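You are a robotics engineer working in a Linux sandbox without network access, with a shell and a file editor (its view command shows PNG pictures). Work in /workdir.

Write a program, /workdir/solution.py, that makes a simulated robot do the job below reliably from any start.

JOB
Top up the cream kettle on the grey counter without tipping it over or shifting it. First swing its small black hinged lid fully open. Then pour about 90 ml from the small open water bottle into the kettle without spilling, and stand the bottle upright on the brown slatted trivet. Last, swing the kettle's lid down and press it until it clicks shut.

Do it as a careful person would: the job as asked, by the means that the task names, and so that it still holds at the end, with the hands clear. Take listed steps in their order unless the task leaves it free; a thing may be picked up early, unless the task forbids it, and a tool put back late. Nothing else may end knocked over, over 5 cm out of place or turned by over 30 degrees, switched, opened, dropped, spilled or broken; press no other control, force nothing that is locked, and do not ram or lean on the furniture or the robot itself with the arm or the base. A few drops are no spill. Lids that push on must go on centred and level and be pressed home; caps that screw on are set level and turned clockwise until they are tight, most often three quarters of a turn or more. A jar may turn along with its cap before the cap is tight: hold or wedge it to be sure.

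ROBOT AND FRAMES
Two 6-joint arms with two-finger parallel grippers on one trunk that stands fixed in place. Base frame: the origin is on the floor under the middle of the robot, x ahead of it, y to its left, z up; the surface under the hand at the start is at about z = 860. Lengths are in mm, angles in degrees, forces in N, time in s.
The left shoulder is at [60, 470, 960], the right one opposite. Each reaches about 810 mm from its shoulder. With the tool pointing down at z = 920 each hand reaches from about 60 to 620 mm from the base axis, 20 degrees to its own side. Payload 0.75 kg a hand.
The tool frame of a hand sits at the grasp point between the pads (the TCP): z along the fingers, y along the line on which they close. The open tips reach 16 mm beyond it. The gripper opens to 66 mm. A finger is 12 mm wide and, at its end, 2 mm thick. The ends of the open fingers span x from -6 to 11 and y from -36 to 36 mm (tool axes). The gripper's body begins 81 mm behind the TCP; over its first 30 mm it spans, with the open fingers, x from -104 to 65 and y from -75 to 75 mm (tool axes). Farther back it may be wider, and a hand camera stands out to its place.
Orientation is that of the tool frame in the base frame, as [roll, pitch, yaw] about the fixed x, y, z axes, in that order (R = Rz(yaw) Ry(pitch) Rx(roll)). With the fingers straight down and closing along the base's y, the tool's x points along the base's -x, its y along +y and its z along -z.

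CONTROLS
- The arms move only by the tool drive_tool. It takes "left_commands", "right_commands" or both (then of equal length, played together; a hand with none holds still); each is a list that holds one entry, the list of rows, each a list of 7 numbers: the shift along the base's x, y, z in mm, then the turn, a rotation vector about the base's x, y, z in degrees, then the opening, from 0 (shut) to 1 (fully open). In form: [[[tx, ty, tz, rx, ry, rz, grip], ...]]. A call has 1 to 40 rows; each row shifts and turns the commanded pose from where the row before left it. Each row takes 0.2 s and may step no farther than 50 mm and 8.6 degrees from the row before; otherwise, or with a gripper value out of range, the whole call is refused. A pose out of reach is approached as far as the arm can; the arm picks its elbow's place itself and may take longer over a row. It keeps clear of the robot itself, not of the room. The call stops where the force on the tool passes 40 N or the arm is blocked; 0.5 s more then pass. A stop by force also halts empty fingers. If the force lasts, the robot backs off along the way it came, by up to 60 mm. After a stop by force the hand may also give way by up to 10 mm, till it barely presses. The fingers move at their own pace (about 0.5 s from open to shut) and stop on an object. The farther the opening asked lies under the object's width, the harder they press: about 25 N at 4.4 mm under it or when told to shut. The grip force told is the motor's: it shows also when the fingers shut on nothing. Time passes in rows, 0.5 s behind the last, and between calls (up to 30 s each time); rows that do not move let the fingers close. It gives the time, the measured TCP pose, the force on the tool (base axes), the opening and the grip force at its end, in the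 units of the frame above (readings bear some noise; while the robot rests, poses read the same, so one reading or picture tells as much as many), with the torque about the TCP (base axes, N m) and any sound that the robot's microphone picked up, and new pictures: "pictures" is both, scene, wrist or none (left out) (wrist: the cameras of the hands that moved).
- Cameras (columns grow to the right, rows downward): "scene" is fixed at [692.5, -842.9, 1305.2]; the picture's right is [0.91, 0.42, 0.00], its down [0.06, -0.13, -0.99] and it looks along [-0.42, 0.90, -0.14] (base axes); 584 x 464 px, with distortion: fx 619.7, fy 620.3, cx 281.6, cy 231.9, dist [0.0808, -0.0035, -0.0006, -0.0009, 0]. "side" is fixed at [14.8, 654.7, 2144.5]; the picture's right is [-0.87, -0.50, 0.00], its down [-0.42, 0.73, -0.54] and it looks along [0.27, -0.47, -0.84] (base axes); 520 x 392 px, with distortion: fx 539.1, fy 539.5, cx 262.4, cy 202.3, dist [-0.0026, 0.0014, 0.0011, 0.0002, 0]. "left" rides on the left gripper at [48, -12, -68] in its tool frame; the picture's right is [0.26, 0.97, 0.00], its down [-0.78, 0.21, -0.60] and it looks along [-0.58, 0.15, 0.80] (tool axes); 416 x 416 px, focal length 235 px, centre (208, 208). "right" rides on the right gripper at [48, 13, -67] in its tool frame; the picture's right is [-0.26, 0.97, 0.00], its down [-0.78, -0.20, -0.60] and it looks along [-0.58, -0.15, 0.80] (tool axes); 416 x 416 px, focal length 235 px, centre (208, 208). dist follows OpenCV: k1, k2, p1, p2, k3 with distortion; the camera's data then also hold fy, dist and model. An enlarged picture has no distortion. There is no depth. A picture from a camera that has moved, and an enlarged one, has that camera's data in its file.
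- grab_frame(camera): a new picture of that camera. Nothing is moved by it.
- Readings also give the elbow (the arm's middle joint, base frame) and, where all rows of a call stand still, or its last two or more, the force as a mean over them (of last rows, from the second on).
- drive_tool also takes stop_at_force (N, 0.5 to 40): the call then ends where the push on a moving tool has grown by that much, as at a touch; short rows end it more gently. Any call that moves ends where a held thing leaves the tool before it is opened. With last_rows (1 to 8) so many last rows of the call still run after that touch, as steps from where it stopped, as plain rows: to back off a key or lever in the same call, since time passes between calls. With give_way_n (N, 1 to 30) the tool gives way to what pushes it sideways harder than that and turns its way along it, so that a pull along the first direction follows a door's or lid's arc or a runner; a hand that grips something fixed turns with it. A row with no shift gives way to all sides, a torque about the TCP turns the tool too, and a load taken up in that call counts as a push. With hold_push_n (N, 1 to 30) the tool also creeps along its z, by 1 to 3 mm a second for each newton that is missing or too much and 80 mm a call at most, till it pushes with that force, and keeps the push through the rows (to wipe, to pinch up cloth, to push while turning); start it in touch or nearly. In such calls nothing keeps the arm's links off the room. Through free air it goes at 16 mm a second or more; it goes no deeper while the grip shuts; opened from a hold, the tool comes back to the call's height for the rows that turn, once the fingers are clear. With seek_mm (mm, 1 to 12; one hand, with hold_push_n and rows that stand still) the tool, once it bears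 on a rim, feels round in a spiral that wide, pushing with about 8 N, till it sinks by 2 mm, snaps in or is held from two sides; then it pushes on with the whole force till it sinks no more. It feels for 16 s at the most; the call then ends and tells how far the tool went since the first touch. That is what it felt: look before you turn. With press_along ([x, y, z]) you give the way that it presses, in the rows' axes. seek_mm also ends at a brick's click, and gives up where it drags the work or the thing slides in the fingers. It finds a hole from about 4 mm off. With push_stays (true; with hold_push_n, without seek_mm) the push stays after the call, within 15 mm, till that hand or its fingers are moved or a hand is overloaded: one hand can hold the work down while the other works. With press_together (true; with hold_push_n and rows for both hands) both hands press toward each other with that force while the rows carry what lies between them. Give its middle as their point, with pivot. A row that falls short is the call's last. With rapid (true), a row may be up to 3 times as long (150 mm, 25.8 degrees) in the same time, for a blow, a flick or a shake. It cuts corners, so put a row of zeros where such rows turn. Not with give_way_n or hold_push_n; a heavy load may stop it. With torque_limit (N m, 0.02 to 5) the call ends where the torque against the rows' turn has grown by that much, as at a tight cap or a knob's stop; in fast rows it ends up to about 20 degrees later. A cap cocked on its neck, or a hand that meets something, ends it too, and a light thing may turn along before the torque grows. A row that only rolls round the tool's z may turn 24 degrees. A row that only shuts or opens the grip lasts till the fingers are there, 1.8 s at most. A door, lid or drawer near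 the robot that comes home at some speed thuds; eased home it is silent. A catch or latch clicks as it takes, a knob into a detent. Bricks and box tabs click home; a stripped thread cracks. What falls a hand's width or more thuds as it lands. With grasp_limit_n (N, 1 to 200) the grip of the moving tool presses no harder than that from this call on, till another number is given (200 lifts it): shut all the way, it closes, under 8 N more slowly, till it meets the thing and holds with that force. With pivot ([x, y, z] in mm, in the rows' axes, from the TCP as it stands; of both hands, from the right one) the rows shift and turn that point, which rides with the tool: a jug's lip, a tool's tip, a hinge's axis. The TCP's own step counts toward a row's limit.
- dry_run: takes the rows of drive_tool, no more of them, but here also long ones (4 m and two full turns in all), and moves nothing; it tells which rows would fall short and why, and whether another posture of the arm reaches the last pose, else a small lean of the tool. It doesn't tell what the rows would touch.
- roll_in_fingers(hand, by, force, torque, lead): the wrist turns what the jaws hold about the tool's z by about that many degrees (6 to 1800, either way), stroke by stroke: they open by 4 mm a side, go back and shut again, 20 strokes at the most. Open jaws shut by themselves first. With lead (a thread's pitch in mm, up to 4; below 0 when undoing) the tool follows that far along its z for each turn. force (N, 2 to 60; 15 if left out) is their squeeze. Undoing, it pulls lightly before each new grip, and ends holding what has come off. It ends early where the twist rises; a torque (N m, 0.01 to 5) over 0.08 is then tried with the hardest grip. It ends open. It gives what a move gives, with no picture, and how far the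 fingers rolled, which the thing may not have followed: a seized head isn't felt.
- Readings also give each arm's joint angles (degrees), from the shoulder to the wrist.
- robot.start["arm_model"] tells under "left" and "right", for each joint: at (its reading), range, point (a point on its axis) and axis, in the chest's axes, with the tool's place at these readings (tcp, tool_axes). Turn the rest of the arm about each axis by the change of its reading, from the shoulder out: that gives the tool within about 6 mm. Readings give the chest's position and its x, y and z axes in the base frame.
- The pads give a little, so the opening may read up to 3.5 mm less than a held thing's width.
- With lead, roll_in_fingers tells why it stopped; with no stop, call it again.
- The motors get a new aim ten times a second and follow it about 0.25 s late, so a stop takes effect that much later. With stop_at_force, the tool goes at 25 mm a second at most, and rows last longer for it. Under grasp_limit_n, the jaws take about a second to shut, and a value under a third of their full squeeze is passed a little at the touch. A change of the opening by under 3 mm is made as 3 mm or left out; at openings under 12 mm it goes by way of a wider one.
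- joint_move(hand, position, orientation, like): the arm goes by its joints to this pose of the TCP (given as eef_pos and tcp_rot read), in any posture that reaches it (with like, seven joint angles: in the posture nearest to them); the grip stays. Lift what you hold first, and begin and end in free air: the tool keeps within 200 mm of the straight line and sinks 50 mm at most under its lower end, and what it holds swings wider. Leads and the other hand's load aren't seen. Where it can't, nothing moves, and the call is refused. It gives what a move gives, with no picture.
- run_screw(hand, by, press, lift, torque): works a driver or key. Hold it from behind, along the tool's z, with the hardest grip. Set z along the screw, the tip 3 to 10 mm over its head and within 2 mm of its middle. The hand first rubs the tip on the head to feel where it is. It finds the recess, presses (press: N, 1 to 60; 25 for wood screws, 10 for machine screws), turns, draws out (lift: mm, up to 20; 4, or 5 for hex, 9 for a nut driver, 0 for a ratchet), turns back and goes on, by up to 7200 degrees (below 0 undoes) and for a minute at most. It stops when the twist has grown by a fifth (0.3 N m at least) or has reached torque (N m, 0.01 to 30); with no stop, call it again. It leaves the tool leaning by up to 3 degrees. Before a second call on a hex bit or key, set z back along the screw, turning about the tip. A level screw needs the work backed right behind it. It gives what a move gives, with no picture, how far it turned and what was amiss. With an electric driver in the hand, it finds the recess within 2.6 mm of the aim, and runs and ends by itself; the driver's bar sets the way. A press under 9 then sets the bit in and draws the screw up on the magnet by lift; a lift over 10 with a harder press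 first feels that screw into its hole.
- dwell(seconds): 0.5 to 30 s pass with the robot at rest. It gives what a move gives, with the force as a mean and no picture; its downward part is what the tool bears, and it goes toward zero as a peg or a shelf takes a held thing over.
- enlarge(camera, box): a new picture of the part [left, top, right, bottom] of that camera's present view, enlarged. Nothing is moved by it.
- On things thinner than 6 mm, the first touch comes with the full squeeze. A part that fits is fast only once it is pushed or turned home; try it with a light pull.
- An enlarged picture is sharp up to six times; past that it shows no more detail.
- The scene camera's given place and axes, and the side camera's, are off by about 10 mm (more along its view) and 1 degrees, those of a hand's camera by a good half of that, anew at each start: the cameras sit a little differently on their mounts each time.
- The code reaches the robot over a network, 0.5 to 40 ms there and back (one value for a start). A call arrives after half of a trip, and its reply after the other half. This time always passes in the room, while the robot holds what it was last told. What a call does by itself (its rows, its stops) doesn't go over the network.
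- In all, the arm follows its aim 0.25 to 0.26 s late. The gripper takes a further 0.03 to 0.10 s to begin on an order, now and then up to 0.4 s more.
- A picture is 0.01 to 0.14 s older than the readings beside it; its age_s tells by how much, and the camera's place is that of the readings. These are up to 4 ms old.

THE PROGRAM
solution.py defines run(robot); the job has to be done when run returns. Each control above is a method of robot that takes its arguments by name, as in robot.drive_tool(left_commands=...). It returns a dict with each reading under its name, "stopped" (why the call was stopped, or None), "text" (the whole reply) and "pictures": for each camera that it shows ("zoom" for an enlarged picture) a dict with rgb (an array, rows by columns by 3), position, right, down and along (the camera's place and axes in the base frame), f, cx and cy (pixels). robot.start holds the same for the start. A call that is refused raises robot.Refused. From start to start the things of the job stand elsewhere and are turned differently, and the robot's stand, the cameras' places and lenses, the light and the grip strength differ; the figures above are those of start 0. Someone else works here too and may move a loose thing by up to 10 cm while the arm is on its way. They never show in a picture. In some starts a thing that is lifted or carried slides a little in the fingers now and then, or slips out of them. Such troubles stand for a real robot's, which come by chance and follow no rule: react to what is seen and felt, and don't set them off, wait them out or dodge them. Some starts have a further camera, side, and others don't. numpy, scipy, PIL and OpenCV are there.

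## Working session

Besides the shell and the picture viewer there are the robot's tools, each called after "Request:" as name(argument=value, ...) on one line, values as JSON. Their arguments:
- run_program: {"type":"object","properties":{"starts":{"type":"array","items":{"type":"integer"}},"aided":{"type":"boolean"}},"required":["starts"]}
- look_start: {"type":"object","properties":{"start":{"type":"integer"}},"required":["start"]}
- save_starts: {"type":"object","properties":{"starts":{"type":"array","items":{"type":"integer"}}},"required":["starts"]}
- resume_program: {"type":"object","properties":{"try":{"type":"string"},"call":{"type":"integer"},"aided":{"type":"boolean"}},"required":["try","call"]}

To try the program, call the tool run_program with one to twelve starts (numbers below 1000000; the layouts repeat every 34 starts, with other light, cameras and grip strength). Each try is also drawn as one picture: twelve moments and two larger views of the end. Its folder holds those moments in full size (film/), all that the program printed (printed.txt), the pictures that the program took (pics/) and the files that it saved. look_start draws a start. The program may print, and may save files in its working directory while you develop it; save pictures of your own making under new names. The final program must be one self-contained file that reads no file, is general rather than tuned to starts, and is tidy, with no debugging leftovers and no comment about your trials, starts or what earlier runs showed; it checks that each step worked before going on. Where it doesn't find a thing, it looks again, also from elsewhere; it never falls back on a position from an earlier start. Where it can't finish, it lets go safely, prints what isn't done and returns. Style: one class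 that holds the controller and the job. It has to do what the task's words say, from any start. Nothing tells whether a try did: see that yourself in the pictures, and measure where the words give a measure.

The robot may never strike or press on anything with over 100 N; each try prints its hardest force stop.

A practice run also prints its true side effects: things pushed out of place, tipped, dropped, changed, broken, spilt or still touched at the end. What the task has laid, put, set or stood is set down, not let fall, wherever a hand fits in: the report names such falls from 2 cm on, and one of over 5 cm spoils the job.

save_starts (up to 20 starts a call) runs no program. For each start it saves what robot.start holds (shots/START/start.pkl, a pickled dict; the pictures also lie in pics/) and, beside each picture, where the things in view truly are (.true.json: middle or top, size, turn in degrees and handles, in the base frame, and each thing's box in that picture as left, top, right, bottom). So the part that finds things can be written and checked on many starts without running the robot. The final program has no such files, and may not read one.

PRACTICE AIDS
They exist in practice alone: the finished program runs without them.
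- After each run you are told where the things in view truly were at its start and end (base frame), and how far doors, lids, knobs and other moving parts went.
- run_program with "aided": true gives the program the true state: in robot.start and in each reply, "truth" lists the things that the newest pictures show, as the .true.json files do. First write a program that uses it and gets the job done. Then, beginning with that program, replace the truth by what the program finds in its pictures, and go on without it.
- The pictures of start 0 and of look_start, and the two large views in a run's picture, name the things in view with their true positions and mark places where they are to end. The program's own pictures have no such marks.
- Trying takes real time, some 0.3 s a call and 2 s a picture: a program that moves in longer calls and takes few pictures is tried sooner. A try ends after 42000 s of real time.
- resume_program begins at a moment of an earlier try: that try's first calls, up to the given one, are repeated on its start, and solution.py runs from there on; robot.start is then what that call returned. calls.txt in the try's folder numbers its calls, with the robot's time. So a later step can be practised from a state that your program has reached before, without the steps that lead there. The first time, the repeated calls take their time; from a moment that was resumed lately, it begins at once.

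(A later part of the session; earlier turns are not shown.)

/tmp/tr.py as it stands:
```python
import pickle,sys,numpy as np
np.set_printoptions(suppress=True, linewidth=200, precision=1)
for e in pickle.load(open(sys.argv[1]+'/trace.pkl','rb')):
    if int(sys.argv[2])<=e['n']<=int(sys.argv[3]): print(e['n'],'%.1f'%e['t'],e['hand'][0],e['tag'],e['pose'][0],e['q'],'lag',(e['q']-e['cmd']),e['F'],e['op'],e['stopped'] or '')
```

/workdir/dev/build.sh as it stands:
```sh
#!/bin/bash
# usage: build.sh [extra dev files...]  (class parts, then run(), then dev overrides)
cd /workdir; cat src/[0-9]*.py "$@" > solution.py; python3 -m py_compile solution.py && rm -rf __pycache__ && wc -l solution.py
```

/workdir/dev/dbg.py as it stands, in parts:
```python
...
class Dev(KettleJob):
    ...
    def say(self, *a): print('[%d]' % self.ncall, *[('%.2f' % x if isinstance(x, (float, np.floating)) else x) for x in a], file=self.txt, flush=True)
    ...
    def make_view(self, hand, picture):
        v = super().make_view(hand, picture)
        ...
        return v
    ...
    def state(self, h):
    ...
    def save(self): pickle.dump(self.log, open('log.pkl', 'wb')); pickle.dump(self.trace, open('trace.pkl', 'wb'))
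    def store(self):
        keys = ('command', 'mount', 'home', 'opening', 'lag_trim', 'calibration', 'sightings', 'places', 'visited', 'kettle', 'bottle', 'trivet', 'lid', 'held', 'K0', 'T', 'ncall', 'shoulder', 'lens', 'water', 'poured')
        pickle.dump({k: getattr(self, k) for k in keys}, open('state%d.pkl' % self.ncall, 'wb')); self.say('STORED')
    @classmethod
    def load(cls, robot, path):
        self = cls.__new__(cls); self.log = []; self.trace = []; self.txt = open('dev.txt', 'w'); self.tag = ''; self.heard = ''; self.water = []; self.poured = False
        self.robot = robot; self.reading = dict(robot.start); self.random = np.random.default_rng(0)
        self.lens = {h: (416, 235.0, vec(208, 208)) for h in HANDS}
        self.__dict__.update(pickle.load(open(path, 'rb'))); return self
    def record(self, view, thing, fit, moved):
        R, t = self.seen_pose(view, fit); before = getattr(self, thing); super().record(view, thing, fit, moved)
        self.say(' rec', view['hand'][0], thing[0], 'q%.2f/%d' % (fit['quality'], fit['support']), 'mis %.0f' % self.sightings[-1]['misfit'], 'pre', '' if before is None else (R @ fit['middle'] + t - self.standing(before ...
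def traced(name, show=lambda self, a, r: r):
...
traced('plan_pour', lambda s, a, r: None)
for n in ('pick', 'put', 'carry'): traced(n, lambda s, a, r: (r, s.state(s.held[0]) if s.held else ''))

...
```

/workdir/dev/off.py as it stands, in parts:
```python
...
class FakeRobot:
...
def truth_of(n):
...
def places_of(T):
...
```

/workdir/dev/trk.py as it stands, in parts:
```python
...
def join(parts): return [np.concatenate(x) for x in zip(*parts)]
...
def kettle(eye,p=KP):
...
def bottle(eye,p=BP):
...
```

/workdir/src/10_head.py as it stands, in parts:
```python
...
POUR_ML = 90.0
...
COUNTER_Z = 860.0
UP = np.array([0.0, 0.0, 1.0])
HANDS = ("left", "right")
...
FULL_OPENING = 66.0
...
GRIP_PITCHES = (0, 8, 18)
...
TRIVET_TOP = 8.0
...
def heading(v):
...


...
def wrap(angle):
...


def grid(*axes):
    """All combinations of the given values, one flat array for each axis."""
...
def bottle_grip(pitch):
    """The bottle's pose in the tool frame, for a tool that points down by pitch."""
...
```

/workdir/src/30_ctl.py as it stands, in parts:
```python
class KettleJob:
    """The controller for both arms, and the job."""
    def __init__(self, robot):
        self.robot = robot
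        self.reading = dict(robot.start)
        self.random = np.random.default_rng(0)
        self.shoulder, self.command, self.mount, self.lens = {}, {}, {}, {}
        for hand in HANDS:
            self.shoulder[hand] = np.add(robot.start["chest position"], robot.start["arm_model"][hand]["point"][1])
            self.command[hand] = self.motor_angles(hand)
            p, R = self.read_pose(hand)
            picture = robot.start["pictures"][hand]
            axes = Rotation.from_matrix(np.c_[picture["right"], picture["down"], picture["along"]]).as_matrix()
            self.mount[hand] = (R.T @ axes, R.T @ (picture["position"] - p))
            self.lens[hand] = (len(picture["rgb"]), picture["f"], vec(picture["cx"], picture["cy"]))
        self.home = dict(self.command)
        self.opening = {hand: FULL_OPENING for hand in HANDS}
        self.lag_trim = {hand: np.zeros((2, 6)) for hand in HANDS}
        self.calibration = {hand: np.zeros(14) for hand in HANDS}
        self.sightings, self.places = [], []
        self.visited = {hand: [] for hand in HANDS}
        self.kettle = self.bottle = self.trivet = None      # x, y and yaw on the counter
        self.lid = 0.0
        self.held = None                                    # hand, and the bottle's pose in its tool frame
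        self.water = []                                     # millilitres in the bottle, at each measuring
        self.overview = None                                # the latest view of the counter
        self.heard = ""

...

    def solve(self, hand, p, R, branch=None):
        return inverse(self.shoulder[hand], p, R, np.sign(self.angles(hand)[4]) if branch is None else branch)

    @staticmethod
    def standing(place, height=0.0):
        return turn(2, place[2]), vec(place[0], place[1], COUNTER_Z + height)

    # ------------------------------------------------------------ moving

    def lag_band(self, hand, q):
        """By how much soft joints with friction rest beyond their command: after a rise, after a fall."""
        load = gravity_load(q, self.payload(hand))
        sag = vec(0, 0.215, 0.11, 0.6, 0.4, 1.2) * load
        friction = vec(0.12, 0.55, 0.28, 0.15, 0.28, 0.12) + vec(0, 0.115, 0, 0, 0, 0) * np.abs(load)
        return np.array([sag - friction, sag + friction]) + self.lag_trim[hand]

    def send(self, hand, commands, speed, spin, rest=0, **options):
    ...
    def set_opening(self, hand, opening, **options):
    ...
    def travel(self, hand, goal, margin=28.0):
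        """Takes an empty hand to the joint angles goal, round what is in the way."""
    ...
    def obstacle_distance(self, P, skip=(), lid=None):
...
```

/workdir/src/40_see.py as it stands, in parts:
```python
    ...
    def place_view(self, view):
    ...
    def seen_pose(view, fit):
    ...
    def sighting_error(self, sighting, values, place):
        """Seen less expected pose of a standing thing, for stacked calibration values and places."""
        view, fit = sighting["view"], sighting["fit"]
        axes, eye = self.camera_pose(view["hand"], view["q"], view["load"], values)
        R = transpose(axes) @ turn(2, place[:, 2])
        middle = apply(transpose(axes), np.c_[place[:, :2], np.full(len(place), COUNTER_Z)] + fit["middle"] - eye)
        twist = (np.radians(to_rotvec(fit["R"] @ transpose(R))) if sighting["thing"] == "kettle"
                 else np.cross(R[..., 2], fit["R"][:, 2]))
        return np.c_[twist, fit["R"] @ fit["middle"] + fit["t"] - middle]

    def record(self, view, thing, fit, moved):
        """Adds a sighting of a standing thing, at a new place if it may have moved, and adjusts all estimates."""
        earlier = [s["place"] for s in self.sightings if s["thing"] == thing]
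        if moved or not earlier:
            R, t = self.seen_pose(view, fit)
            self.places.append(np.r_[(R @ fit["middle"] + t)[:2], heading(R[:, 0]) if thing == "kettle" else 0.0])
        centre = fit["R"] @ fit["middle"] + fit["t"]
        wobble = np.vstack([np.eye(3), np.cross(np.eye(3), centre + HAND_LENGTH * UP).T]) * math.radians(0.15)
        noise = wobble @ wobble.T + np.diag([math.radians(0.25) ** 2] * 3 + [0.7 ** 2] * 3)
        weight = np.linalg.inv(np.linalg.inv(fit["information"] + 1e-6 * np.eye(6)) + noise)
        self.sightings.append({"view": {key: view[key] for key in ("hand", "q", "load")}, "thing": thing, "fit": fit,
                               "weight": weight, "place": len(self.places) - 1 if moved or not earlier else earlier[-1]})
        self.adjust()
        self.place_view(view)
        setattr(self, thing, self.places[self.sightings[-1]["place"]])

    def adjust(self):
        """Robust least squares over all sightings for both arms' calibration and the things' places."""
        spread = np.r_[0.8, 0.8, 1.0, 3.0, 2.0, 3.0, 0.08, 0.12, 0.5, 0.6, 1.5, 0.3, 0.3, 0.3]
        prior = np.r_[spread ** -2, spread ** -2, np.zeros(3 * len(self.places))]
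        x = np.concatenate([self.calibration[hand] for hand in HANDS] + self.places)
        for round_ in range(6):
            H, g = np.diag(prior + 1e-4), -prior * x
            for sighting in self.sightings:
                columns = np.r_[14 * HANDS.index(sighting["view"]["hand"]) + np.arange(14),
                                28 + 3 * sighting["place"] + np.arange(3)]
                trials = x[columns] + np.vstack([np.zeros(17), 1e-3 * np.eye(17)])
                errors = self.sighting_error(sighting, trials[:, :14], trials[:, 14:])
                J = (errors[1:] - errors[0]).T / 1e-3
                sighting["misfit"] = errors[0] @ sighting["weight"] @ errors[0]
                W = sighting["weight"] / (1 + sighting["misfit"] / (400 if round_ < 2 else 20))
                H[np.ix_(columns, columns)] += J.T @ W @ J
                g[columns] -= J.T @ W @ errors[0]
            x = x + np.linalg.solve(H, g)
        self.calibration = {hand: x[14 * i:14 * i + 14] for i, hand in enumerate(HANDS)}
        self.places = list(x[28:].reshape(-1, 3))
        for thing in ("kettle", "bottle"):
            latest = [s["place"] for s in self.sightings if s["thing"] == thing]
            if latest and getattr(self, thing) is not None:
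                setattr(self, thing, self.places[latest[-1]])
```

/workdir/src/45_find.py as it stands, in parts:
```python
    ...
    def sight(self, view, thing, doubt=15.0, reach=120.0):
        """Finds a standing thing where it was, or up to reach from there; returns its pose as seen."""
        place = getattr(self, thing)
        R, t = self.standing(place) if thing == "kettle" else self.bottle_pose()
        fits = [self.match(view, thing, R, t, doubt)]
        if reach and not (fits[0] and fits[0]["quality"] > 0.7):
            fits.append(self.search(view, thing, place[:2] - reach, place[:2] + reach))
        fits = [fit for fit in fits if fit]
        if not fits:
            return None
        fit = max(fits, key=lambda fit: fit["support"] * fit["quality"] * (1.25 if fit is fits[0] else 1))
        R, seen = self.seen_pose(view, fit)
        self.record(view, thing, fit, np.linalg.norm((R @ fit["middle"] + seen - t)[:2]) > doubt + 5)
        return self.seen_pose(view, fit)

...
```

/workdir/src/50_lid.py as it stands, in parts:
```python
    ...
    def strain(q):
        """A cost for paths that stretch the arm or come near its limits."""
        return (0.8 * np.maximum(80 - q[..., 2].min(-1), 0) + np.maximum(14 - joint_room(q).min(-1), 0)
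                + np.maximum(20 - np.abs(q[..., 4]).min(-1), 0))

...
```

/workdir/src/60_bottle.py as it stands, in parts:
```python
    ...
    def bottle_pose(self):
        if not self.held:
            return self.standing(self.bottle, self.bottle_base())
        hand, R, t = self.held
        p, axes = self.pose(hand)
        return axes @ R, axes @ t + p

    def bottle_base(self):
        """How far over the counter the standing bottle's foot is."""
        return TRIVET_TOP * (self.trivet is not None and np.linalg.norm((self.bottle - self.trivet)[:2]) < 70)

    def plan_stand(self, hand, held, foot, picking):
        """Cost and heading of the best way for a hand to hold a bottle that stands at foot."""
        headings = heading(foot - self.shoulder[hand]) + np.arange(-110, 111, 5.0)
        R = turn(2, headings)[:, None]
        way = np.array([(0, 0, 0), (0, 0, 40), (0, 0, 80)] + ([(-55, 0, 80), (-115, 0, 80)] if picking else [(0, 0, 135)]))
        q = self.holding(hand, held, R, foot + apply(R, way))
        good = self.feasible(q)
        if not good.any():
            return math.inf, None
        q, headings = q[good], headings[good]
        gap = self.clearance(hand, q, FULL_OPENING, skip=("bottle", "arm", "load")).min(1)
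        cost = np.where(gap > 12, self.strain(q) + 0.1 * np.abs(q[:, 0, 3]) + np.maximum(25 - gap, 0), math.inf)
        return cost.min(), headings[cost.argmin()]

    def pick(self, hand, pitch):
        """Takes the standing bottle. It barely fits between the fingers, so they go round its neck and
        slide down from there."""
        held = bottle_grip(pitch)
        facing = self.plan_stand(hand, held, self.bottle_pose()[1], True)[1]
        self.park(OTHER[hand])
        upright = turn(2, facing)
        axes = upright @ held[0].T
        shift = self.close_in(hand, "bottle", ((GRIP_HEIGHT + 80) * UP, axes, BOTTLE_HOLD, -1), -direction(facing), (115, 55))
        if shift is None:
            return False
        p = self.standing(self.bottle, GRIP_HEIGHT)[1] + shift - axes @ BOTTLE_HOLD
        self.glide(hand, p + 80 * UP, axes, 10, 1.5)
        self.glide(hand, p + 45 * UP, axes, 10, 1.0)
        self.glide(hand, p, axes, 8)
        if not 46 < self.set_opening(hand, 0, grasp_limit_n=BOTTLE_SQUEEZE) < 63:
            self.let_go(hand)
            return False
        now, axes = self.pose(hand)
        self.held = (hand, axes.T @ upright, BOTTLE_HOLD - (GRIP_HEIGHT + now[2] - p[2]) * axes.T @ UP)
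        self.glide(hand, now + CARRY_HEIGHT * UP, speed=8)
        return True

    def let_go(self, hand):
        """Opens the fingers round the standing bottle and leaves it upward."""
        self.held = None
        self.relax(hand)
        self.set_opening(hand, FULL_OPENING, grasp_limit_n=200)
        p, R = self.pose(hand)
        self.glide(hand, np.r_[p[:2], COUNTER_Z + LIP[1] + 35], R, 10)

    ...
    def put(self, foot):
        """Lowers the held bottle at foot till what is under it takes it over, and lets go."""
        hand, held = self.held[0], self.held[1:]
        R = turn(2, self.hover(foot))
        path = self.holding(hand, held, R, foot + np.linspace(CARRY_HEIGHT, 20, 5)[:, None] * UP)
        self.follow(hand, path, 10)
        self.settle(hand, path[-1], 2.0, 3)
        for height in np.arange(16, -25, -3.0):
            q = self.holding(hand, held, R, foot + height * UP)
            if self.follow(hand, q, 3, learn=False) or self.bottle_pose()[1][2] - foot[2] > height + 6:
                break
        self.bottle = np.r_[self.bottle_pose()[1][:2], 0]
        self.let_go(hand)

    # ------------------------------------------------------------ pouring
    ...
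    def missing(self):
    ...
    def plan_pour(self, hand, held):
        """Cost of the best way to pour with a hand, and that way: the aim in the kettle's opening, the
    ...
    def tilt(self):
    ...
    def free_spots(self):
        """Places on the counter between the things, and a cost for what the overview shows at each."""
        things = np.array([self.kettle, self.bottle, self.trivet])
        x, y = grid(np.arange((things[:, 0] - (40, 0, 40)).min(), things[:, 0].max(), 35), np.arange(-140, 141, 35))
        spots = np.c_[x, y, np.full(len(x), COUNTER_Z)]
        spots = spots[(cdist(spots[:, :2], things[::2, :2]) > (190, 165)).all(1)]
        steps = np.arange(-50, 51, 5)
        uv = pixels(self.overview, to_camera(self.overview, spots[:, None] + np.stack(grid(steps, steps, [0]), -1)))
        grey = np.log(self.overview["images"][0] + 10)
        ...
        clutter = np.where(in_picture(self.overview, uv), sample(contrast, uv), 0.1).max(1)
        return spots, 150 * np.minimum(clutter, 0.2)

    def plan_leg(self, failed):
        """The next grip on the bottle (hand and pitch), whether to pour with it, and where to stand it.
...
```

```bash
cd /workdir; python3 - <<'E'
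p='src/40_see.py'; s=open(p).read()
s=s.replace('''np.full(len(place), COUNTER_Z)] + fit["middle"] - eye)''','''np.full(len(place), sighting["base"])] + fit["middle"] - eye)''')
a=s.index('    def record('); b=s.index('        centre = fit["R"] @ fit["middle"] + fit["t"]\n        wobble')
s=s[:a]+'''    def new_place(self, thing, place):
        self.current[thing] = len(self.places)
        self.places.append(place)
        setattr(self, thing, place)

    def record(self, view, thing, fit, moved):
        """Adds a sighting of a standing thing, at a new place if it has moved, and adjusts all estimates."""
        if moved or thing not in self.current:
            R, t = self.seen_pose(view, fit)
            self.new_place(thing, np.r_[(R @ fit["middle"] + t)[:2], heading(R[:, 0]) if thing == "kettle" else 0.0])
'''+s[b:]
s=s.replace('''"weight": weight, "place": len(self.places) - 1 if moved or not earlier else earlier[-1]})
        self.adjust()
        self.place_view(view)
        setattr(self, thing, self.places[self.sightings[-1]["place"]])
''','''"weight": weight, "place": self.current[thing], "base": self.resting_pose(thing)[1][2]})
        self.adjust()
        self.place_view(view)
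''')
s=s.replace('''        for thing in ("kettle", "bottle"):
            latest = [s["place"] for s in self.sightings if s["thing"] == thing]
            if latest and getattr(self, thing) is not None:
                setattr(self, thing, self.places[latest[-1]])
''','''        for thing, index in self.current.items():
            setattr(self, thing, self.places[index])
''')
open(p,'w').write(s)
p='src/45_find.py'; s=open(p).read()
s=s.replace('''self.standing(place) if thing == "kettle" else self.bottle_pose()''','self.resting_pose(thing)')
open(p,'w').write(s)
p='src/30_ctl.py'; s=open(p).read()
s=s.replace("        self.sightings, self.places = [], []\n","        self.sightings, self.places, self.current = [], [], {}\n")
s=s.replace('''    # ------------------------------------------------------------ moving
''','''    def resting_pose(self, thing):
        place = getattr(self, thing)
        on_trivet = self.trivet is not None and np.linalg.norm((place - self.trivet)[:2]) < 70
        return self.standing(place, TRIVET_TOP * on_trivet)

    # ------------------------------------------------------------ moving
''')
open(p,'w').write(s)
p='src/60_bottle.py'; s=open(p).read()
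s=s.replace("return self.standing(self.bottle, self.bottle_base())",'return self.resting_pose("bottle")')
a=s.index('    def bottle_base'); b=s.index('    def plan_stand')
s=s[:a]+s[b:]
s=s.replace('''        self.bottle = np.r_[self.bottle_pose()[1][:2], 0]
        self.let_go(hand)
''','''        self.let_go(hand)
''').replace('''                self.bottle = np.r_[self.bottle_pose()[1][:2], 0]
''','').replace('''upward."""
        self.held = None
''','''upward."""
        self.new_place("bottle", np.r_[self.bottle_pose()[1][:2], 0])
        self.held = None
''')
open(p,'w').write(s)
p='dev/dbg.py'; s=open(p).read()
s=s.replace("'water', 'poured')","'water', 'current', 'overview')").replace("; self.poured = False","")
s=s.replace("for n in ('pick', 'put', 'carry'): traced(n, lambda s, a, r: (r, s.state(s.held[0]) if s.held else ''))",
"""def slip(s):
    if not s.held or 'small water bottle' not in s.T: return ''
    R, t = s.bottle_pose(); T = s.T['small water bottle']
    return 'true-est %s tilt %s/%.0f' % (np.array(T['centre']) - t - 104 * R[:, 2], T['tilt'], s.tilt())
traced('pick', lambda s, a, r: (r, a, s.state(a[0])))
traced('put', lambda s, a, r: s.bottle)
traced('carry', lambda s, a, r: None)
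traced('measure_water', lambda s, a, r: (np.array(s.water), slip(s)))
traced('pour_helping', lambda s, a, r: (a[1], r, 'az %d side %d' % (wrap(a[0][1] - s.kettle[2]), a[0][2])))
traced('plan_leg', lambda s, a, r: r)
traced('top_up', lambda s, a, r: ('POURED', s.water[0] - s.water[-1], s.T.get('small water bottle', {}).get('centre'), s.T.get('metal trivet', {}).get('centre')))""")
s=s.replace("self.say('STORED')","self.say('STORED', 't', self.reading['t'])")
open(p,'w').write(s)
E
cat > src/70_job.py <<'E'

    # ------------------------------------------------------------ the job

    def withdraw(self):
        """Stands the bottle down if it is held, and takes both hands away."""
        if self.held:
            hand = self.held[0]
            for foot in (self.standing(self.trivet, TRIVET_TOP)[1], self.standing(self.bottle)[1]):
                try:
                    self.put(foot)
                    break
                except Slipped:
                    self.let_go(hand)
                    break
                except Trouble:
                    continue
        for hand in HANDS:
            if not (self.held and self.held[0] == hand):
                self.set_opening(hand, FULL_OPENING)
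                self.travel(hand, self.home[hand])

    def run(self):
        steps = ((self.survey, "finding the things"), (self.open_lid, "opening the lid"),
                 (self.top_up, "pouring and standing the bottle on the trivet"), (self.close_lid, "shutting the lid"))
        for index, (step, _) in enumerate(steps):
            try:
                step()
            except (Trouble, self.robot.Refused) as trouble:
                print(f"Stopped: {trouble}. Not done: {'; '.join(name for _, name in steps[index:])}.")
                return self.withdraw()
        print(f"Done: about {POUR_ML - self.missing():.0f} ml poured, bottle on the trivet, lid shut.")


def run(robot):
    KettleJob(robot).run()
E
cat > dev/x7.py <<'E'
for _n in ('survey', 'open_lid', 'top_up'):
    def _f(self, _g=getattr(Dev, _n)):
        _g(self); self.store()
    setattr(Dev, _n, _f)
def run(robot):
    d = Dev(robot)
    try: d.run()
    except Exception: d.say(traceback.format_exc()[-900:]); print('CRASH')
    finally: d.save()
E
cat > /tmp/p7.py <<'E'
exec(open('/workdir/dev/off.py').read()); import time
for n in range(34):
    d=KettleJob(FakeRobot(n)); d.kettle,d.bottle,d.trivet=places_of(truth_of(n)); d.lid=82; s='%2d'%n; t0=time.time()
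    d.overview=d.make_view('left',d.robot.start['pictures']['left']); d.water=[150]
    try:
      for k in range(4):
        g,pours,spot=d.plan_leg([]); h=HANDS[g//3]; held=bottle_grip(GRIP_PITCHES[g%3])
        s+=' | %s%d take %d'%(h[0],GRIP_PITCHES[g%3],d.plan_stand(h,held,d.bottle_pose()[1],True)[0])
        if pours: c,w=d.plan_pour(h,held); s+=' POUR %d (%d,%d)'%(c,wrap(w[1]-d.kettle[2]),w[2]); d.water.append(60)
        s+=' -> %s %d'%('T' if spot is None else spot[:2].astype(int),d.plan_stand(h,held,d.standing(d.trivet,8)[1] if spot is None else spot,False)[0])
        if spot is None: break
        d.bottle=np.r_[spot[:2],0]
    except Trouble as e: s+=' '+str(e)
    print(s,'%.1fs'%(time.time()-t0))
E
python3 /tmp/p7.py
```

```text
 0 | l0 take 5 POUR 3 (-30,-90) -> T 0 0.5s
 1 | r0 take 15 POUR 9 (-80,-90) -> T 9 1.4s
 2 | l8 take 7 -> [348  35] 0 | r8 take 0 POUR 16 (0,-90) -> [348  35] 2 | l8 take 0 -> T 1 7.5s
 3 | r0 take 5 POUR 22 (-80,-90) -> T 39 1.8s
 4 | r0 take 25 POUR 15 (-20,-90) -> T 0 0.3s
 5 | r8 take 2 POUR 5 (-40,90) -> [475  46] 5 | l8 take 0 -> T 7 4.6s
 6 | r8 take 0 POUR 5 (20,90) -> [364  55] 2 | l8 take 0 -> T 1 1.4s
 7 | l0 take 5 POUR 18 (-90,-90) -> T 0 0.7s
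 8 | l0 take 5 POUR 5 (-30,-90) -> T 11 0.6s
 9 | r8 take 8 POUR 3 (10,90) -> [531  -2] 6 | l8 take 2 -> T 4 3.1s
10 | l0 take 5 POUR 46 (-80,-100) -> T 0 0.7s
11 | r0 take 5 POUR 3 (-60,90) -> T 22 1.4s
12 | l0 take 8 POUR 10 (30,90) -> T 14 0.9sTraceback (most recent call last):
  File "/tmp/p7.py", line 7, in <module>
    g,pours,spot=d.plan_leg([]); h=HANDS[g//3]; held=bottle_grip(GRIP_PITCHES[g%3])
                 ~~~~~~~~~~^^^^
  File "<string>", line 1661, in plan_leg
  File "<string>", line 1654, in free_spots
  File "<string>", line 483, in in_picture
  File "<string>", line 467, in sample
cv2.error: OpenCV(4.12.0) /io/opencv/modules/imgproc/src/imgwarp.cpp:1703: error: (-215:Assertion failed) !_map1.empty() in function 'remap'
```

```bash
cd /workdir; python3 - <<'E'
p='src/60_bottle.py'; s=open(p).read()
s=s.replace('''np.arange((things[:, 0] - (40, 0, 40)).min(), things[:, 0].max(), 35), np.arange(-140, 141, 35))
        spots = np.c_[x, y, np.full(len(x), COUNTER_Z)]
        spots = spots[(cdist(spots[:, :2], things[::2, :2]) > (190, 165)).all(1)]
''','''np.arange(things[:, 0].min(), things[:, 0].max() + 35, 35), np.arange(-140, 141, 35))
        spots = np.c_[x, y, np.full(len(x), COUNTER_Z)]
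        distances = cdist(spots[:, :2], things[:, :2])
''').replace('''        return spots, 150 * np.minimum(clutter, 0.2)
''','''        free = (distances > (190, -1, 165)).all(1)
        return spots[free], (150 * np.minimum(clutter, 0.2) + 0.02 * distances[:, 1])[free]
''')
open(p,'w').write(s)
p='src/50_lid.py'; s=open(p).read()
s=s.replace('''(0.8 * np.maximum(80 - q[..., 2].min(-1), 0) + np.maximum''','''(np.interp(q[..., 2].min(-1), (36, 62, 80), (85, 14, 0)) + np.maximum''')
open(p,'w').write(s)
E
python3 /tmp/p7.py
```

```text
 0 | l0 take 5 POUR 3 (-30,-90) -> T 0 0.7s
 1 | r0 take 14 POUR 9 (-80,-90) -> T 8 1.0s
 2 | l8 take 7 -> [388  35] 1 | r8 take 0 POUR 16 (0,-90) -> [388  35] 2 | l8 take 0 -> T 1 7.0s
 3 | r0 take 5 POUR 22 (-80,-90) -> [488   0] 5 | l8 take 0 -> T 0 3.4s
 4 | r0 take 24 POUR 15 (-20,-90) -> T 0 0.4s
 5 | r8 take 2 POUR 5 (-40,90) -> [475  46] 5 | l8 take 0 -> T 7 4.7s
 6 | r8 take 0 POUR 5 (20,90) -> [364  55] 2 | l8 take 0 -> T 1 1.7s
 7 | l0 take 5 POUR 18 (-90,-90) -> T 0 1.1s
 8 | l0 take 5 POUR 5 (-30,-90) -> T 11 0.3s
 9 | r8 take 8 POUR 3 (10,90) -> [531  -2] 6 | l8 take 2 -> T 4 3.1s
10 | l0 take 5 POUR 47 (-80,-100) -> T 0 0.6s
11 | r0 take 5 POUR 3 (-60,90) -> T 26 1.3s
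12 | l0 take 8 POUR 10 (30,90) -> T 14 0.5s
13 | l0 take 5 POUR 4 (30,90) -> T 0 0.3s
14 | l0 take 5 POUR 4 (30,90) -> T 0 0.9s
15 | l8 take 0 POUR 8 (-40,90) -> T 7 0.4s
16 | l0 take 5 POUR 64 (70,100) -> T 0 0.3s
17 | l8 take 5 POUR 7 (30,-90) -> T 3 0.2s
18 | l0 take 5 POUR 25 (-80,-100) -> T 0 0.3s
19 | l0 take 8 POUR 17 (80,100) -> T 0 1.1s
20 | r0 take 59 POUR 4 (-70,90) -> [544  35] 15 | l8 take 1 -> T 2 0.5s
21 | r0 take 5 POUR 10 (80,90) -> T 9 1.9s
22 | l8 take 4 POUR 7 (-30,90) -> T 8 0.3s
23 | l0 take 11 POUR 2 (30,90) -> T 12 0.8s
24 | l8 take 0 POUR 5 (-40,90) -> T 13 0.7s
25 | r8 take 0 POUR 18 (30,-90) -> [390 -43] 1 | l8 take 0 -> T 2 1.3s
26 | l0 take 5 POUR 4 (10,90) -> T 5 0.3s
27 | l8 take 2 -> [433  70] 1 | r0 take 5 POUR 19 (-80,-90) -> [433  70] 5 | l8 take 0 -> T 0 3.7s
28 | l8 take 2 POUR 5 (-10,90) -> T 10 0.3s
29 | r8 take 0 POUR 23 (-10,-100) -> [437  -5] 2 | l8 take 0 -> T 0 2.7s
30 | r0 take 12 POUR 3 (-50,90) -> [524  69] 20 | l8 take 0 -> T 0 1.8s
31 | l0 take 5 POUR 58 (90,90) -> T 5 1.0s
32 | l0 take 9 POUR 1 (-20,-90) -> T 14 0.4s
33 | l0 take 5 POUR 26 (-40,-100) -> T 7 0.6s
```

```bash
cd /workdir; python3 - <<'E'
p='src/60_bottle.py'; s=open(p).read()
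a=s.index('        things = np.array([self.kettle'); b=s.index('        steps = np.arange(-50, 51, 5)')
s=s[:a]+'''        xs = self.kettle[0], self.bottle[0], self.trivet[0]
        spots = np.stack(grid(np.arange(min(xs), max(xs) + 30, 30), np.arange(-180, 121, 30), [COUNTER_Z]), -1)
        free = ((self.obstacle_distance(spots + 100 * UP, ("room", "bottle")) > 75)
                & (np.linalg.norm(spots[:, :2] - self.trivet[:2], axis=1) > 145))
'''+s[b:]
s=s.replace('''        free = (distances > (190, -1, 165)).all(1)
        return spots[free], (150 * np.minimum(clutter, 0.2) + 0.02 * distances[:, 1])[free]
''','''        cost = 150 * np.minimum(clutter, 0.2) + 0.02 * np.linalg.norm(spots[:, :2] - self.bottle[:2], axis=1)
        return spots[free], cost[free]
''')
open(p,'w').write(s)
E
python3 /tmp/p7.py | egrep '^( 2|10|16|18|20|27|30|31|33)'; dev/build.sh dev/dbg.py dev/x7.py
```

```text
 2 | l8 take 7 -> [388  60] 0 | r8 take 0 POUR 16 (0,-90) -> [388  60] 3 | l8 take 0 -> T 1 9.5s
10 | l0 take 5 POUR 47 (-80,-100) -> T 0 1.3s
16 | l0 take 5 POUR 64 (70,100) -> T 0 0.5s
18 | l0 take 5 POUR 25 (-80,-100) -> T 0 1.1s
20 | r0 take 59 POUR 4 (-70,90) -> [544   0] 6 | l0 take 5 -> T 0 1.1s
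27 | l8 take 2 -> [433  90] 0 | r0 take 5 POUR 19 (-80,-90) -> [433  90] 5 | l8 take 0 -> T 0 5.6s
30 | r0 take 12 POUR 3 (-50,90) -> [524  69] 20 | l8 take 0 -> T 0 3.0s
31 | l0 take 5 POUR 58 (90,90) -> T 5 1.9s
33 | l0 take 5 POUR 26 (-40,-100) -> T 7 1.7s
1855 solution.py
```

Request:
run_program(starts=[34,36], aided=true)

```text
start 34: the program ran to its end; ended at 422 s after 277 calls; force stops 0; side effects: none; picture: runs/022_start34/film.png
truly, at the start (base frame, mm): kettle lid middle [423.0, -88.0, 1059.0], turned to -0.0 degrees (shut 0.0, open 82.0); small water bottle middle [582.0, 151.0, 964.0], turned 112.0 degrees; kettle middle [443.0, -68.0, 958.0], turned 46.0 degrees; metal trivet middle [405.0, 226.0, 864.0], turned -137.0 degrees; paper cup middle [360.0, 650.0, 890.0], turned 0.0 degrees; coffee cup middle [526.0, -510.0, 888.0], turned -110.0 degrees; coffee pot middle [489.0, -672.0, 918.0], turned -110.0 degrees; bottle cap middle [500.0, 785.0, 1159.0], turned -10.0 degrees; plastic beaker middle [500.0, 785.0, 1145.0], turned 5.0 degrees; bottle cap middle [550.0, 380.0, 867.0], turned 0.0 degrees; right hot plate heat dial middle [603.0, -565.0, 903.0], turned to 210.0 degrees (shut 210.0, open 0.0); tall water bottle middle [500.0, 785.0, 1006.0], turned -10.0 degrees; left hot plate heat dial middle [603.0, -335.0, 903.0], turned to 210.0 degrees (shut 210.0, open 0.0); wide glazed door handle middle [395.0, -868.0, 994.0], turned to -0.0 degrees (shut 0.0, open 35.0)
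truly, at the end (base frame, mm): kettle lid middle [423.0, -88.0, 1059.0], turned to -0.0 degrees (shut 0.0, open 82.0); small water bottle middle [409.0, 223.0, 972.0], turned 108.0 degrees; kettle middle [443.0, -68.0, 958.0], turned 47.0 degrees; metal trivet middle [405.0, 226.0, 864.0], turned -137.0 degrees; paper cup middle [360.0, 650.0, 890.0], turned 0.0 degrees; coffee cup middle [526.0, -510.0, 888.0], turned -110.0 degrees; coffee pot middle [489.0, -672.0, 918.0], turned -110.0 degrees; bottle cap middle [500.0, 785.0, 1159.0], turned -10.0 degrees; plastic beaker middle [500.0, 785.0, 1145.0], turned 5.0 degrees; bottle cap middle [550.0, 380.0, 867.0], turned 0.0 degrees; right hot plate heat dial middle [603.0, -565.0, 903.0], turned to 210.0 degrees (shut 210.0, open 0.0); tall water bottle middle [500.0, 785.0, 1006.0], turned -10.0 degrees; left hot plate heat dial middle [603.0, -335.0, 903.0], turned to 210.0 degrees (shut 210.0, open 0.0); wide glazed door handle middle [395.0, -868.0, 994.0], turned to -0.0 degrees (shut 0.0, open 35.0)
truly, parts that move: kettle lid turns from 0 (shut) to 82 (open) degrees: -0 at the start, -0 to 82 on the way, -0 at the end; right hot plate heat dial turns from 210 (shut) to 0 (open) degrees: 210 at the start, 210 to 210 on the way, 210 at the end; left hot plate heat dial turns from 210 (shut) to 0 (open) degrees: 210 at the start, 210 to 210 on the way, 210 at the end; wide glazed door handle turns from 0 (shut) to 35 (open) degrees: -0 at the start, -0 to -0 on the way, -0 at the end; kettle switch turns from 0 (shut) to 14 (open) degrees: -0 at the start, -0 to -0 on the way, 0 at the end; near wall cupboard door turns from 0 (shut) to 100 (open) degrees: 0 at the start, 0 to 0 on the way, 0 at the end
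Done: about 94 ml poured, bottle on the trivet, lid shut.

start 36: the program ran to its end; ended at 374 s after 235 calls; force stops 1, the hardest at 46 N; side effects: none; picture: runs/022_start36/film.png
truly, at the start (base frame, mm): kettle lid middle [600.0, -307.0, 1059.0], turned to -0.0 degrees (shut 0.0, open 82.0); small water bottle middle [660.0, 134.0, 964.0], turned 28.0 degrees; kettle middle [594.0, -279.0, 958.0], turned 103.0 degrees; metal trivet middle [388.0, 228.0, 864.0], turned 143.0 degrees; paper cup middle [460.0, 500.0, 890.0], turned 0.0 degrees; bottle cap middle [600.0, 635.0, 1159.0], turned -10.0 degrees; plastic beaker middle [600.0, 635.0, 1145.0], turned 5.0 degrees; tall water bottle middle [600.0, 635.0, 1006.0], turned -10.0 degrees; washing machine power button middle [359.0, 522.0, 760.0], slid to -0.0 (shut 0.0, open 2.0); washing machine start button middle [359.0, 417.0, 760.0], slid to -0.0 (shut 0.0, open 2.0); bottle cap middle [635.0, 750.0, 1174.0], turned -40.0 degrees; washing machine program dial middle [351.0, 677.0, 776.0], turned to -0.0 degrees (shut 0.0, open 315.0)
truly, at the end (base frame, mm): kettle lid middle [588.0, -259.0, 1116.0], turned to 81.8 degrees (shut 0.0, open 82.0); small water bottle middle [469.0, -2.0, 964.0], turned 23.0 degrees; kettle middle [593.0, -280.0, 958.0], turned 102.0 degrees; metal trivet middle [388.0, 228.0, 864.0], turned 143.0 degrees; paper cup middle [460.0, 500.0, 890.0], turned 0.0 degrees; bottle cap middle [600.0, 635.0, 1159.0], turned -10.0 degrees; plastic beaker middle [600.0, 635.0, 1145.0], turned 5.0 degrees; tall water bottle middle [600.0, 635.0, 1006.0], turned -10.0 degrees; washing machine power button middle [359.0, 522.0, 760.0], slid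 to -0.0 (shut 0.0, open 2.0); washing machine program dial middle [351.0, 677.0, 776.0], turned to -0.0 degrees (shut 0.0, open 315.0); bottle cap middle [635.0, 750.0, 1174.0], turned -40.0 degrees
truly, parts that move: kettle lid turns from 0 (shut) to 82 (open) degrees: -0 at the start, -0 to 82 on the way, 81.8 at the end; washing machine power button slides from 0 (shut) to 2 (open) mm: -0 at the start, -0 to -0 on the way, -0 at the end; washing machine start button slides from 0 (shut) to 2 (open) mm: -0 at the start, -0 to -0 on the way, -0 at the end; washing machine program dial turns from 0 (shut) to 315 (open) degrees: -0 at the start, -0 to -0 on the way, -0 at the end; left hot plate heat dial turns from 210 (shut) to 0 (open) degrees: 210 at the start, 210 to 210 on the way, 210 at the end; right hot plate heat dial turns from 210 (shut) to 0 (open) degrees: 210 at the start, 210 to 210 on the way, 210 at the end; kettle switch turns from 0 (shut) to 14 (open) degrees: -0 at the start, -0 to -0 on the way, 0 at the end; counter top drawer slides from 0 (shut) to 384 (open) mm: 0 at the start, 0 to 0 on the way, 0 at the end
Stopped: the water's level can't be made out. Not done: pouring and standing the bottle on the trivet; shutting the lid.
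```

```bash
cd /workdir; grep -v " rec " runs/022_start34/dev.txt | cut -c1-170 | sed -n '8,60p'; echo; grep -v " rec " runs/022_start36/dev.txt | cut -c1-170 | sed -n '3,70p'
```

```text
[76] plan_swing left 60.00 [-80. -80.] -1.00
[80] REFUSED joint_move it found no way there; nothing moved
[89] sight FAILED
[90] close_in NONE
[102] measure_lid 2.50 TRUE lid 2.8 kshift [-1. -1.  0.] tilt 0
[102] plan_swing left 110.00 [-80. -80.] 1.00
[110] close_in [-2.1 -1.6 -0.8]
[114] pinch_knob F [-6.6, 23.2, 0.5] T [-0.1, -0.01, -0.14] op 22.6 gf 32.7
[122] measure_lid 86.00 TRUE lid 82.0 kshift [ 0.6 -0.7 -1. ] tilt 0
[124] STORED t 165.90
[126] REFUSED joint_move it found no way there; nothing moved
[136]   level view 48.50 (0.90) 
[138]   level view 48.50 (1.04) 
[142]   level view 49.50 (0.97) -> 48.83
[142] measure_water [141.8] 
[142] plan_leg 0 1 None
[150] close_in [0.8 0.6 1.1]
[160] pick True ('left', 0) F [-1.9, 2.0, -12.4] T [-0.21, -0.29, 0.04] op 53.8 gf 17.1
[177] pour_helping 93.08 93.39 az -29 side -90
[179]   level view 31.75 (0.51) 
[181]   level view 31.75 (0.44) 
[187]   level view 32.00 (0.57) -> 31.85
[187] measure_water [141.8  92.1] true-est [-0.2 -7.7 -0.9] tilt 1/1
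[207] pour_helping 95.98 96.14 az -29 side -90
[216]   level view 16.75 (0.72) 
[218]   level view 17.00 (0.92) 
[220]   level view 16.75 (0.76) -> 16.86
[220] measure_water [141.8  92.1  48.3] true-est [ 0.6 -7.7 -0. ] tilt 1/1
[228] search_trivet 0.81 [ -8.   0. 181.]
[243] put [405.3 230.7   0. ]
[249] search_trivet 0.64 [ -5.   9. 181.]
[250] top_up POURED 93.52 [409.0, 223.0, 972.0] [405.0, 226.0, 864.0]
[250] STORED t 379.20
[250] plan_swing left 70.00 [-80. -80.] -1.00
[258] close_in [ 2.1 -0.1  2.1]
[263] pinch_knob F [-11.1, 14.3, -0.1] T [0.6, 0.29, -0.3] op 22.6 gf 33.6
[266] TEXT heard: click
[274] measure_lid -1.50 TRUE lid -0.0 kshift [ 0.4 -0.3  1. ] tilt 0

[59] STORED t 86.50
[59] plan_lever right -125
[66] close_in [-0.7  0.9  0.8]
[70] pinch_knob F [5.8, 4.4, 8.4] T [0.43, 0.54, -0.33] op 19.8 gf 29.6
[80] measure_lid 4.25 TRUE lid 2.8 kshift [-0.5 -1.1 -1. ] tilt 0
[80] plan_swing right 80.00 [-50. -50.] 1.00
[86] close_in [-1.1 -0.2  0.5]
[96] pinch_knob F [-3.7, 0.2, -6.8] T [-0.22, -0.35, 0.14] op 22.7 gf 30.1
[106] measure_lid 86.00 TRUE lid 82.0 kshift [-1.5 -1.1 -1. ] tilt 0
[109] STORED t 148.90
[114]   level view 38.50 (0.67) 
[116]   level view 48.25 (0.90) 
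[118]   level view 48.50 (0.91) -> 48.07
[118] measure_water [138.9] 
[118] plan_leg 1 0 [421.   0. 860.]
[129] sight FAILED
[130] close_in NONE
[130] pick False ('left', 8) F [14.8, -9.7, -2.5] T [0.1, 0.37, -0.21] op 65.9 gf 0.1
[135] search_trivet 0.87 [3. 7. 1.]
[135] plan_leg 0 0 [481.   0. 860.]
[142] sight FAILED
[143] close_in NONE
[143] pick False ('left', 0) F [14.7, -7.9, -4.4] T [0.18, 0.42, 0.04] op 65.9 gf 0.1
[148] search_trivet 0.80 [3. 7. 1.]
[148] plan_leg 2 0 [451.   0. 860.]
[155] close_in [ 0.4 -0.6  0.4]
[166] pick True ('left', 18) F [6.3, -2.1, -7.9] T [0.04, 0.0, -0.03] op 53.4 gf 17.2
[171] STOP drive_tool stopped in row 2 (left hand): the force on the tool passed its limit at 46 N (the readings are from after the stop); the commanded pose is now the m
[175] put [462.3  -3.2   0. ]
[179] search_trivet 0.83 [3. 7. 1.]
[179] plan_leg 4 1 [472.9   2.8 860. ]
[189] close_in [-0.1  0.1  0.1]
[198] pick True ('right', 8) F [-1.1, -1.2, -12.2] T [0.37, -0.28, 0.01] op 53.4 gf 16.1
[212] pour_helping 93.26 93.19 az 0 side -90
[212] look_at FAILED
[212] look_at FAILED
[212] look_at FAILED
[212] look_at FAILED
[212] look_at FAILED
[212] look_at FAILED
[212] look_at FAILED
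[212] look_at FAILED
[212] look_at FAILED
[230] put [477.7   4.7   0. ]
```

```bash
cd /workdir; for r in 022_start34 022_start36 021_start90; do ls -l --time-style=full-iso runs/$r/solution.py runs/$r/dev.txt runs/$r/film.png runs/$r/state* 2>/dev/null| awk '{print $7,$9}'; done; python3 /tmp/tr.py runs/022_start36 166 176; python3 /tmp/tr.py runs/022_start34 228 244 | cut -c1-150
```

```text
18:13:36.763262054 runs/022_start34/dev.txt
00:00:00.000000000 runs/022_start34/film.png
17:27:45.621672302 runs/022_start34/solution.py
17:34:43.471655932 runs/022_start34/state124.pkl
18:11:14.967930811 runs/022_start34/state250.pkl
17:31:04.099313575 runs/022_start34/state52.pkl
18:09:09.795250794 runs/022_start36/dev.txt
00:00:00.000000000 runs/022_start36/film.png
17:27:44.385981949 runs/022_start36/solution.py
17:33:48.503161321 runs/022_start36/state109.pkl
17:31:24.987155268 runs/022_start36/state59.pkl
17:09:31.371099862 runs/021_start90/dev.txt
00:00:00.000000000 runs/021_start90/film.png
15:05:51.190786891 runs/021_start90/solution.py
166 227.0 l pick [ 672.4  136.3 1005.2] [-23.3  37.4  71.1  89.9 -19.5 -82.8] lag [-0.2  3.2  0.9  0.9  0.2 -0.7] [6.3, -2.1, -7.9] 53.4 
167 230.5 l carry [ 549.4   90.6 1012. ] [-35.4  21.3  97.2  36.8 -12.8 -33.2] lag [ 0.2  2.7  0.2 -0.1  0.5  0.2] [15.5, -11.9, -5.0] 53.4 
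168 234.5 l carry [ 463.2   -1.8 1012.6] [-56.1  23.   95.4 -65.3 -22.9  58. ] lag [ 0.5 -0.3  0.2 -0.6 -0.3  1.5] [-4.6, 13.6, 5.7] 52.5 
169 236.5 l put [ 462.2   -5.  1012.6] [-56.2  23.6  96.4 -56.  -24.9  49.5] lag [ 0.6 -2.4 -1.2  0.9 -0.6  1.4] [5.2, -1.6, 21.9] 52.2 
170 237.4 l put [ 462.8   -3.7 1012.1] [-56.2  23.6  96.5 -56.3 -25.1  49.1] lag [ 0.8 -4.8 -2.4  1.4 -1.6  2.6] [7.3, -0.8, 37.2] 52.5 
171 238.3 l put [ 463.1   -3.4 1011.7] [-56.1  23.7  96.5 -56.3 -25.2  48.4] lag [0. 0. 0. 0. 0. 0.] [0.5, -2.1, 0.4] 53.1 stopped in row 2 (left hand): the force on the tool passed its limit at 46 N (the readings are from after the stop); the commanded pose is now the measured one
172 242.5 l put [ 462.2   -2.6 1011.8] [-56.3  23.6  96.9 -55.4 -26.1  47.2] lag [ 0.4 -3.6 -1.5  0.8 -1.4  1.1] [7.5, -3.5, 21.5] 55.4 
173 243.5 l put [ 460.5   -3.4 1011.4] [-56.4  23.5  97.1 -55.1 -26.1  47.4] lag [ 0.2 -0.9 -0.5  0.1 -0.3  0.8] [5.1, -4.7, 6.3] 55.4 
174 245.3 l put [ 460.6   -3.5 1011.5] [-56.4  23.6  97.1 -54.7 -26.1  47.1] lag [ 0.2 -0.9 -0.5  0.5 -0.3  0.5] [0.7, -1.9, 0.2] 65.9 
175 249.0 l put [ 459.3   -5.3 1114.3] [-56.7  16.3  88.  -88.  -20.9  83.4] lag [-0.   1.9 -0.2 -0.1 -0.1  0.8] [-1.3, -2.4, -7.3] 65.9 
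231 353.3 l carry [ 409.2  229.2 1011.1] [-33.   -0.1 146.   -4.  -57.    1.5] lag [ 0.4  1.8  0.7  0.6  0.1 -0.5] [2.2, 1.3, -13.7] 53.4 
232 355.4 l put [408.1 228.  985.8] [-33.3   5.6 146.9  -4.3 -63.5   1.8] lag [ 0.1 -0.  -0.2  0.3  0.7 -0.2] [2.7, -1.9, 7.8] 53.4 
233 356.4 l put [408.2 227.8 982.4] [-33.3   6.4 147.   -4.3 -64.3   1.5] lag [-0.3 -0.2  0.1 -0.2  1.1  0.1] [-2.3, -0.1, 7.6] 53.4 
234 357.3 l put [408.6 227.9 980.2] [-33.2   7.3 147.   -4.1 -65.6   1.3] lag [-0.1 -0.   0.1  0.   0.6 -0.1] [-2.0, -1.2, 8.0] 53.4 
235 358.5 l put [409.6 229.  977.4] [-33.2   8.1 147.   -4.6 -66.5   2. ] lag [-0.2  0.  -0.1 -0.4  0.5 -0. ] [4.4, -1.1, 7.8] 53.4 
236 359.6 l put [408.9 229.  972.8] [-33.2   8.9 147.1  -4.4 -67.1   1.7] lag [-0.1  0.1 -0.2 -0.3  0.6  0.3] [3.4, -1.0, 7.4] 53.4 
237 360.8 l put [409.  228.6 969.9] [-33.2   9.8 147.1  -4.3 -68.2   1.5] lag [-0.1  0.2  0.4 -0.1  0.4  0.1] [-6.2, 2.6, 7.0] 53.4 
238 361.8 l put [409.  228.5 968.7] [-33.2  10.  147.1  -4.3 -68.4   1.7] lag [-0.1 -0.3  0.6 -0.1  0.9  0.1] [-6.2, 4.1, 7.8] 53.4 
239 362.9 l put [409.  228.4 967.8] [-33.2  10.7 147.1  -4.3 -69.5   1.5] lag [-0.1 -0.4  0.6 -0.1  0.6  0. ] [-5.9, 2.2, 9.0] 53.4 
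240 364.1 l put [409.  228.1 967.8] [-33.2  11.5 147.1  -4.2 -71.2   1.6] lag [-0.1 -0.3  0.4 -0.  -0.4 -0.3] [-9.1, 3.8, 9.3] 53.4 
241 364.8 l put [409.  228.  968.1] [-33.1  11.5 147.   -4.1 -71.1   1.6] lag [-0.  -0.   0.4  0.2 -0.  -0.3] [-7.6, 2.2, 7.9] 53.2 
242 366.2 l put [409.3 227.8 966.4] [-33.1  11.8 147.   -4.  -71.1   1.6] lag [-0.   0.3  0.3  0.3 -0.  -0.3] [-4.9, 1.9, 7.8] 66.0 
243 369.9 l put [ 408.9  227.  1099.5] [-33.2 -15.1 139.1  -3.4 -35.8   0.4] lag [-0.1  1.7  0.9  0.2 -0.1 -0.2] [-1.0, -2.7, -11.9] 66.0 
```

```bash
cd /workdir; ls runs/022_start36/film; ls -l --time-style=full-iso runs/022_start34/pics | tail -5; sed -n '160,178p' runs/022_start36/calls.txt | tr '\n' ';'; cat runs/022_start36/printed.txt | tail -3
```

```text
00_0s.png
01_26s.png
02_44s.png
03_68s.png
04_90s.png
05_114s.png
06_133s.png
07_166s.png
08_209s.png
09_264s.png
10_312s.png
11_374s.png
-rw-r--r-- 1 agent agent 237190 1970-01-01 00:00:00.000000000 +0000 295_left.png
-rw-r--r-- 1 agent agent    198 1970-01-01 00:00:00.000000000 +0000 297_left.json
-rw-r--r-- 1 agent agent 234486 1970-01-01 00:00:00.000000000 +0000 297_left.png
-rw-r--r-- 1 agent agent    197 1970-01-01 00:00:00.000000000 +0000 314_zoom.json
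-rw-r--r-- 1 agent agent 203272 1970-01-01 00:00:00.000000000 +0000 314_zoom.png
160 218.1 s drive_tool;161 218.9 s drive_tool;162 219.6 s drive_tool;163 220.3 s drive_tool;164 222.1 s drive_tool;165 223.7 s drive_tool;166 227.0 s drive_tool;167 230.5 s drive_tool;168 234.5 s drive_tool;169 236.5 s drive_tool;170 237.4 s drive_tool;171 238.3 s drive_tool;172 242.5 s drive_tool;173 243.5 s drive_tool;174 245.3 s drive_tool;175 249.0 s drive_tool;176 250.8 s joint_move;177 250.8 s grab_frame;178 252.3 s joint_move;Stopped: the water's level can't be made out. Not done: pouring and standing the bottle on the trivet; shutting the lid.
```

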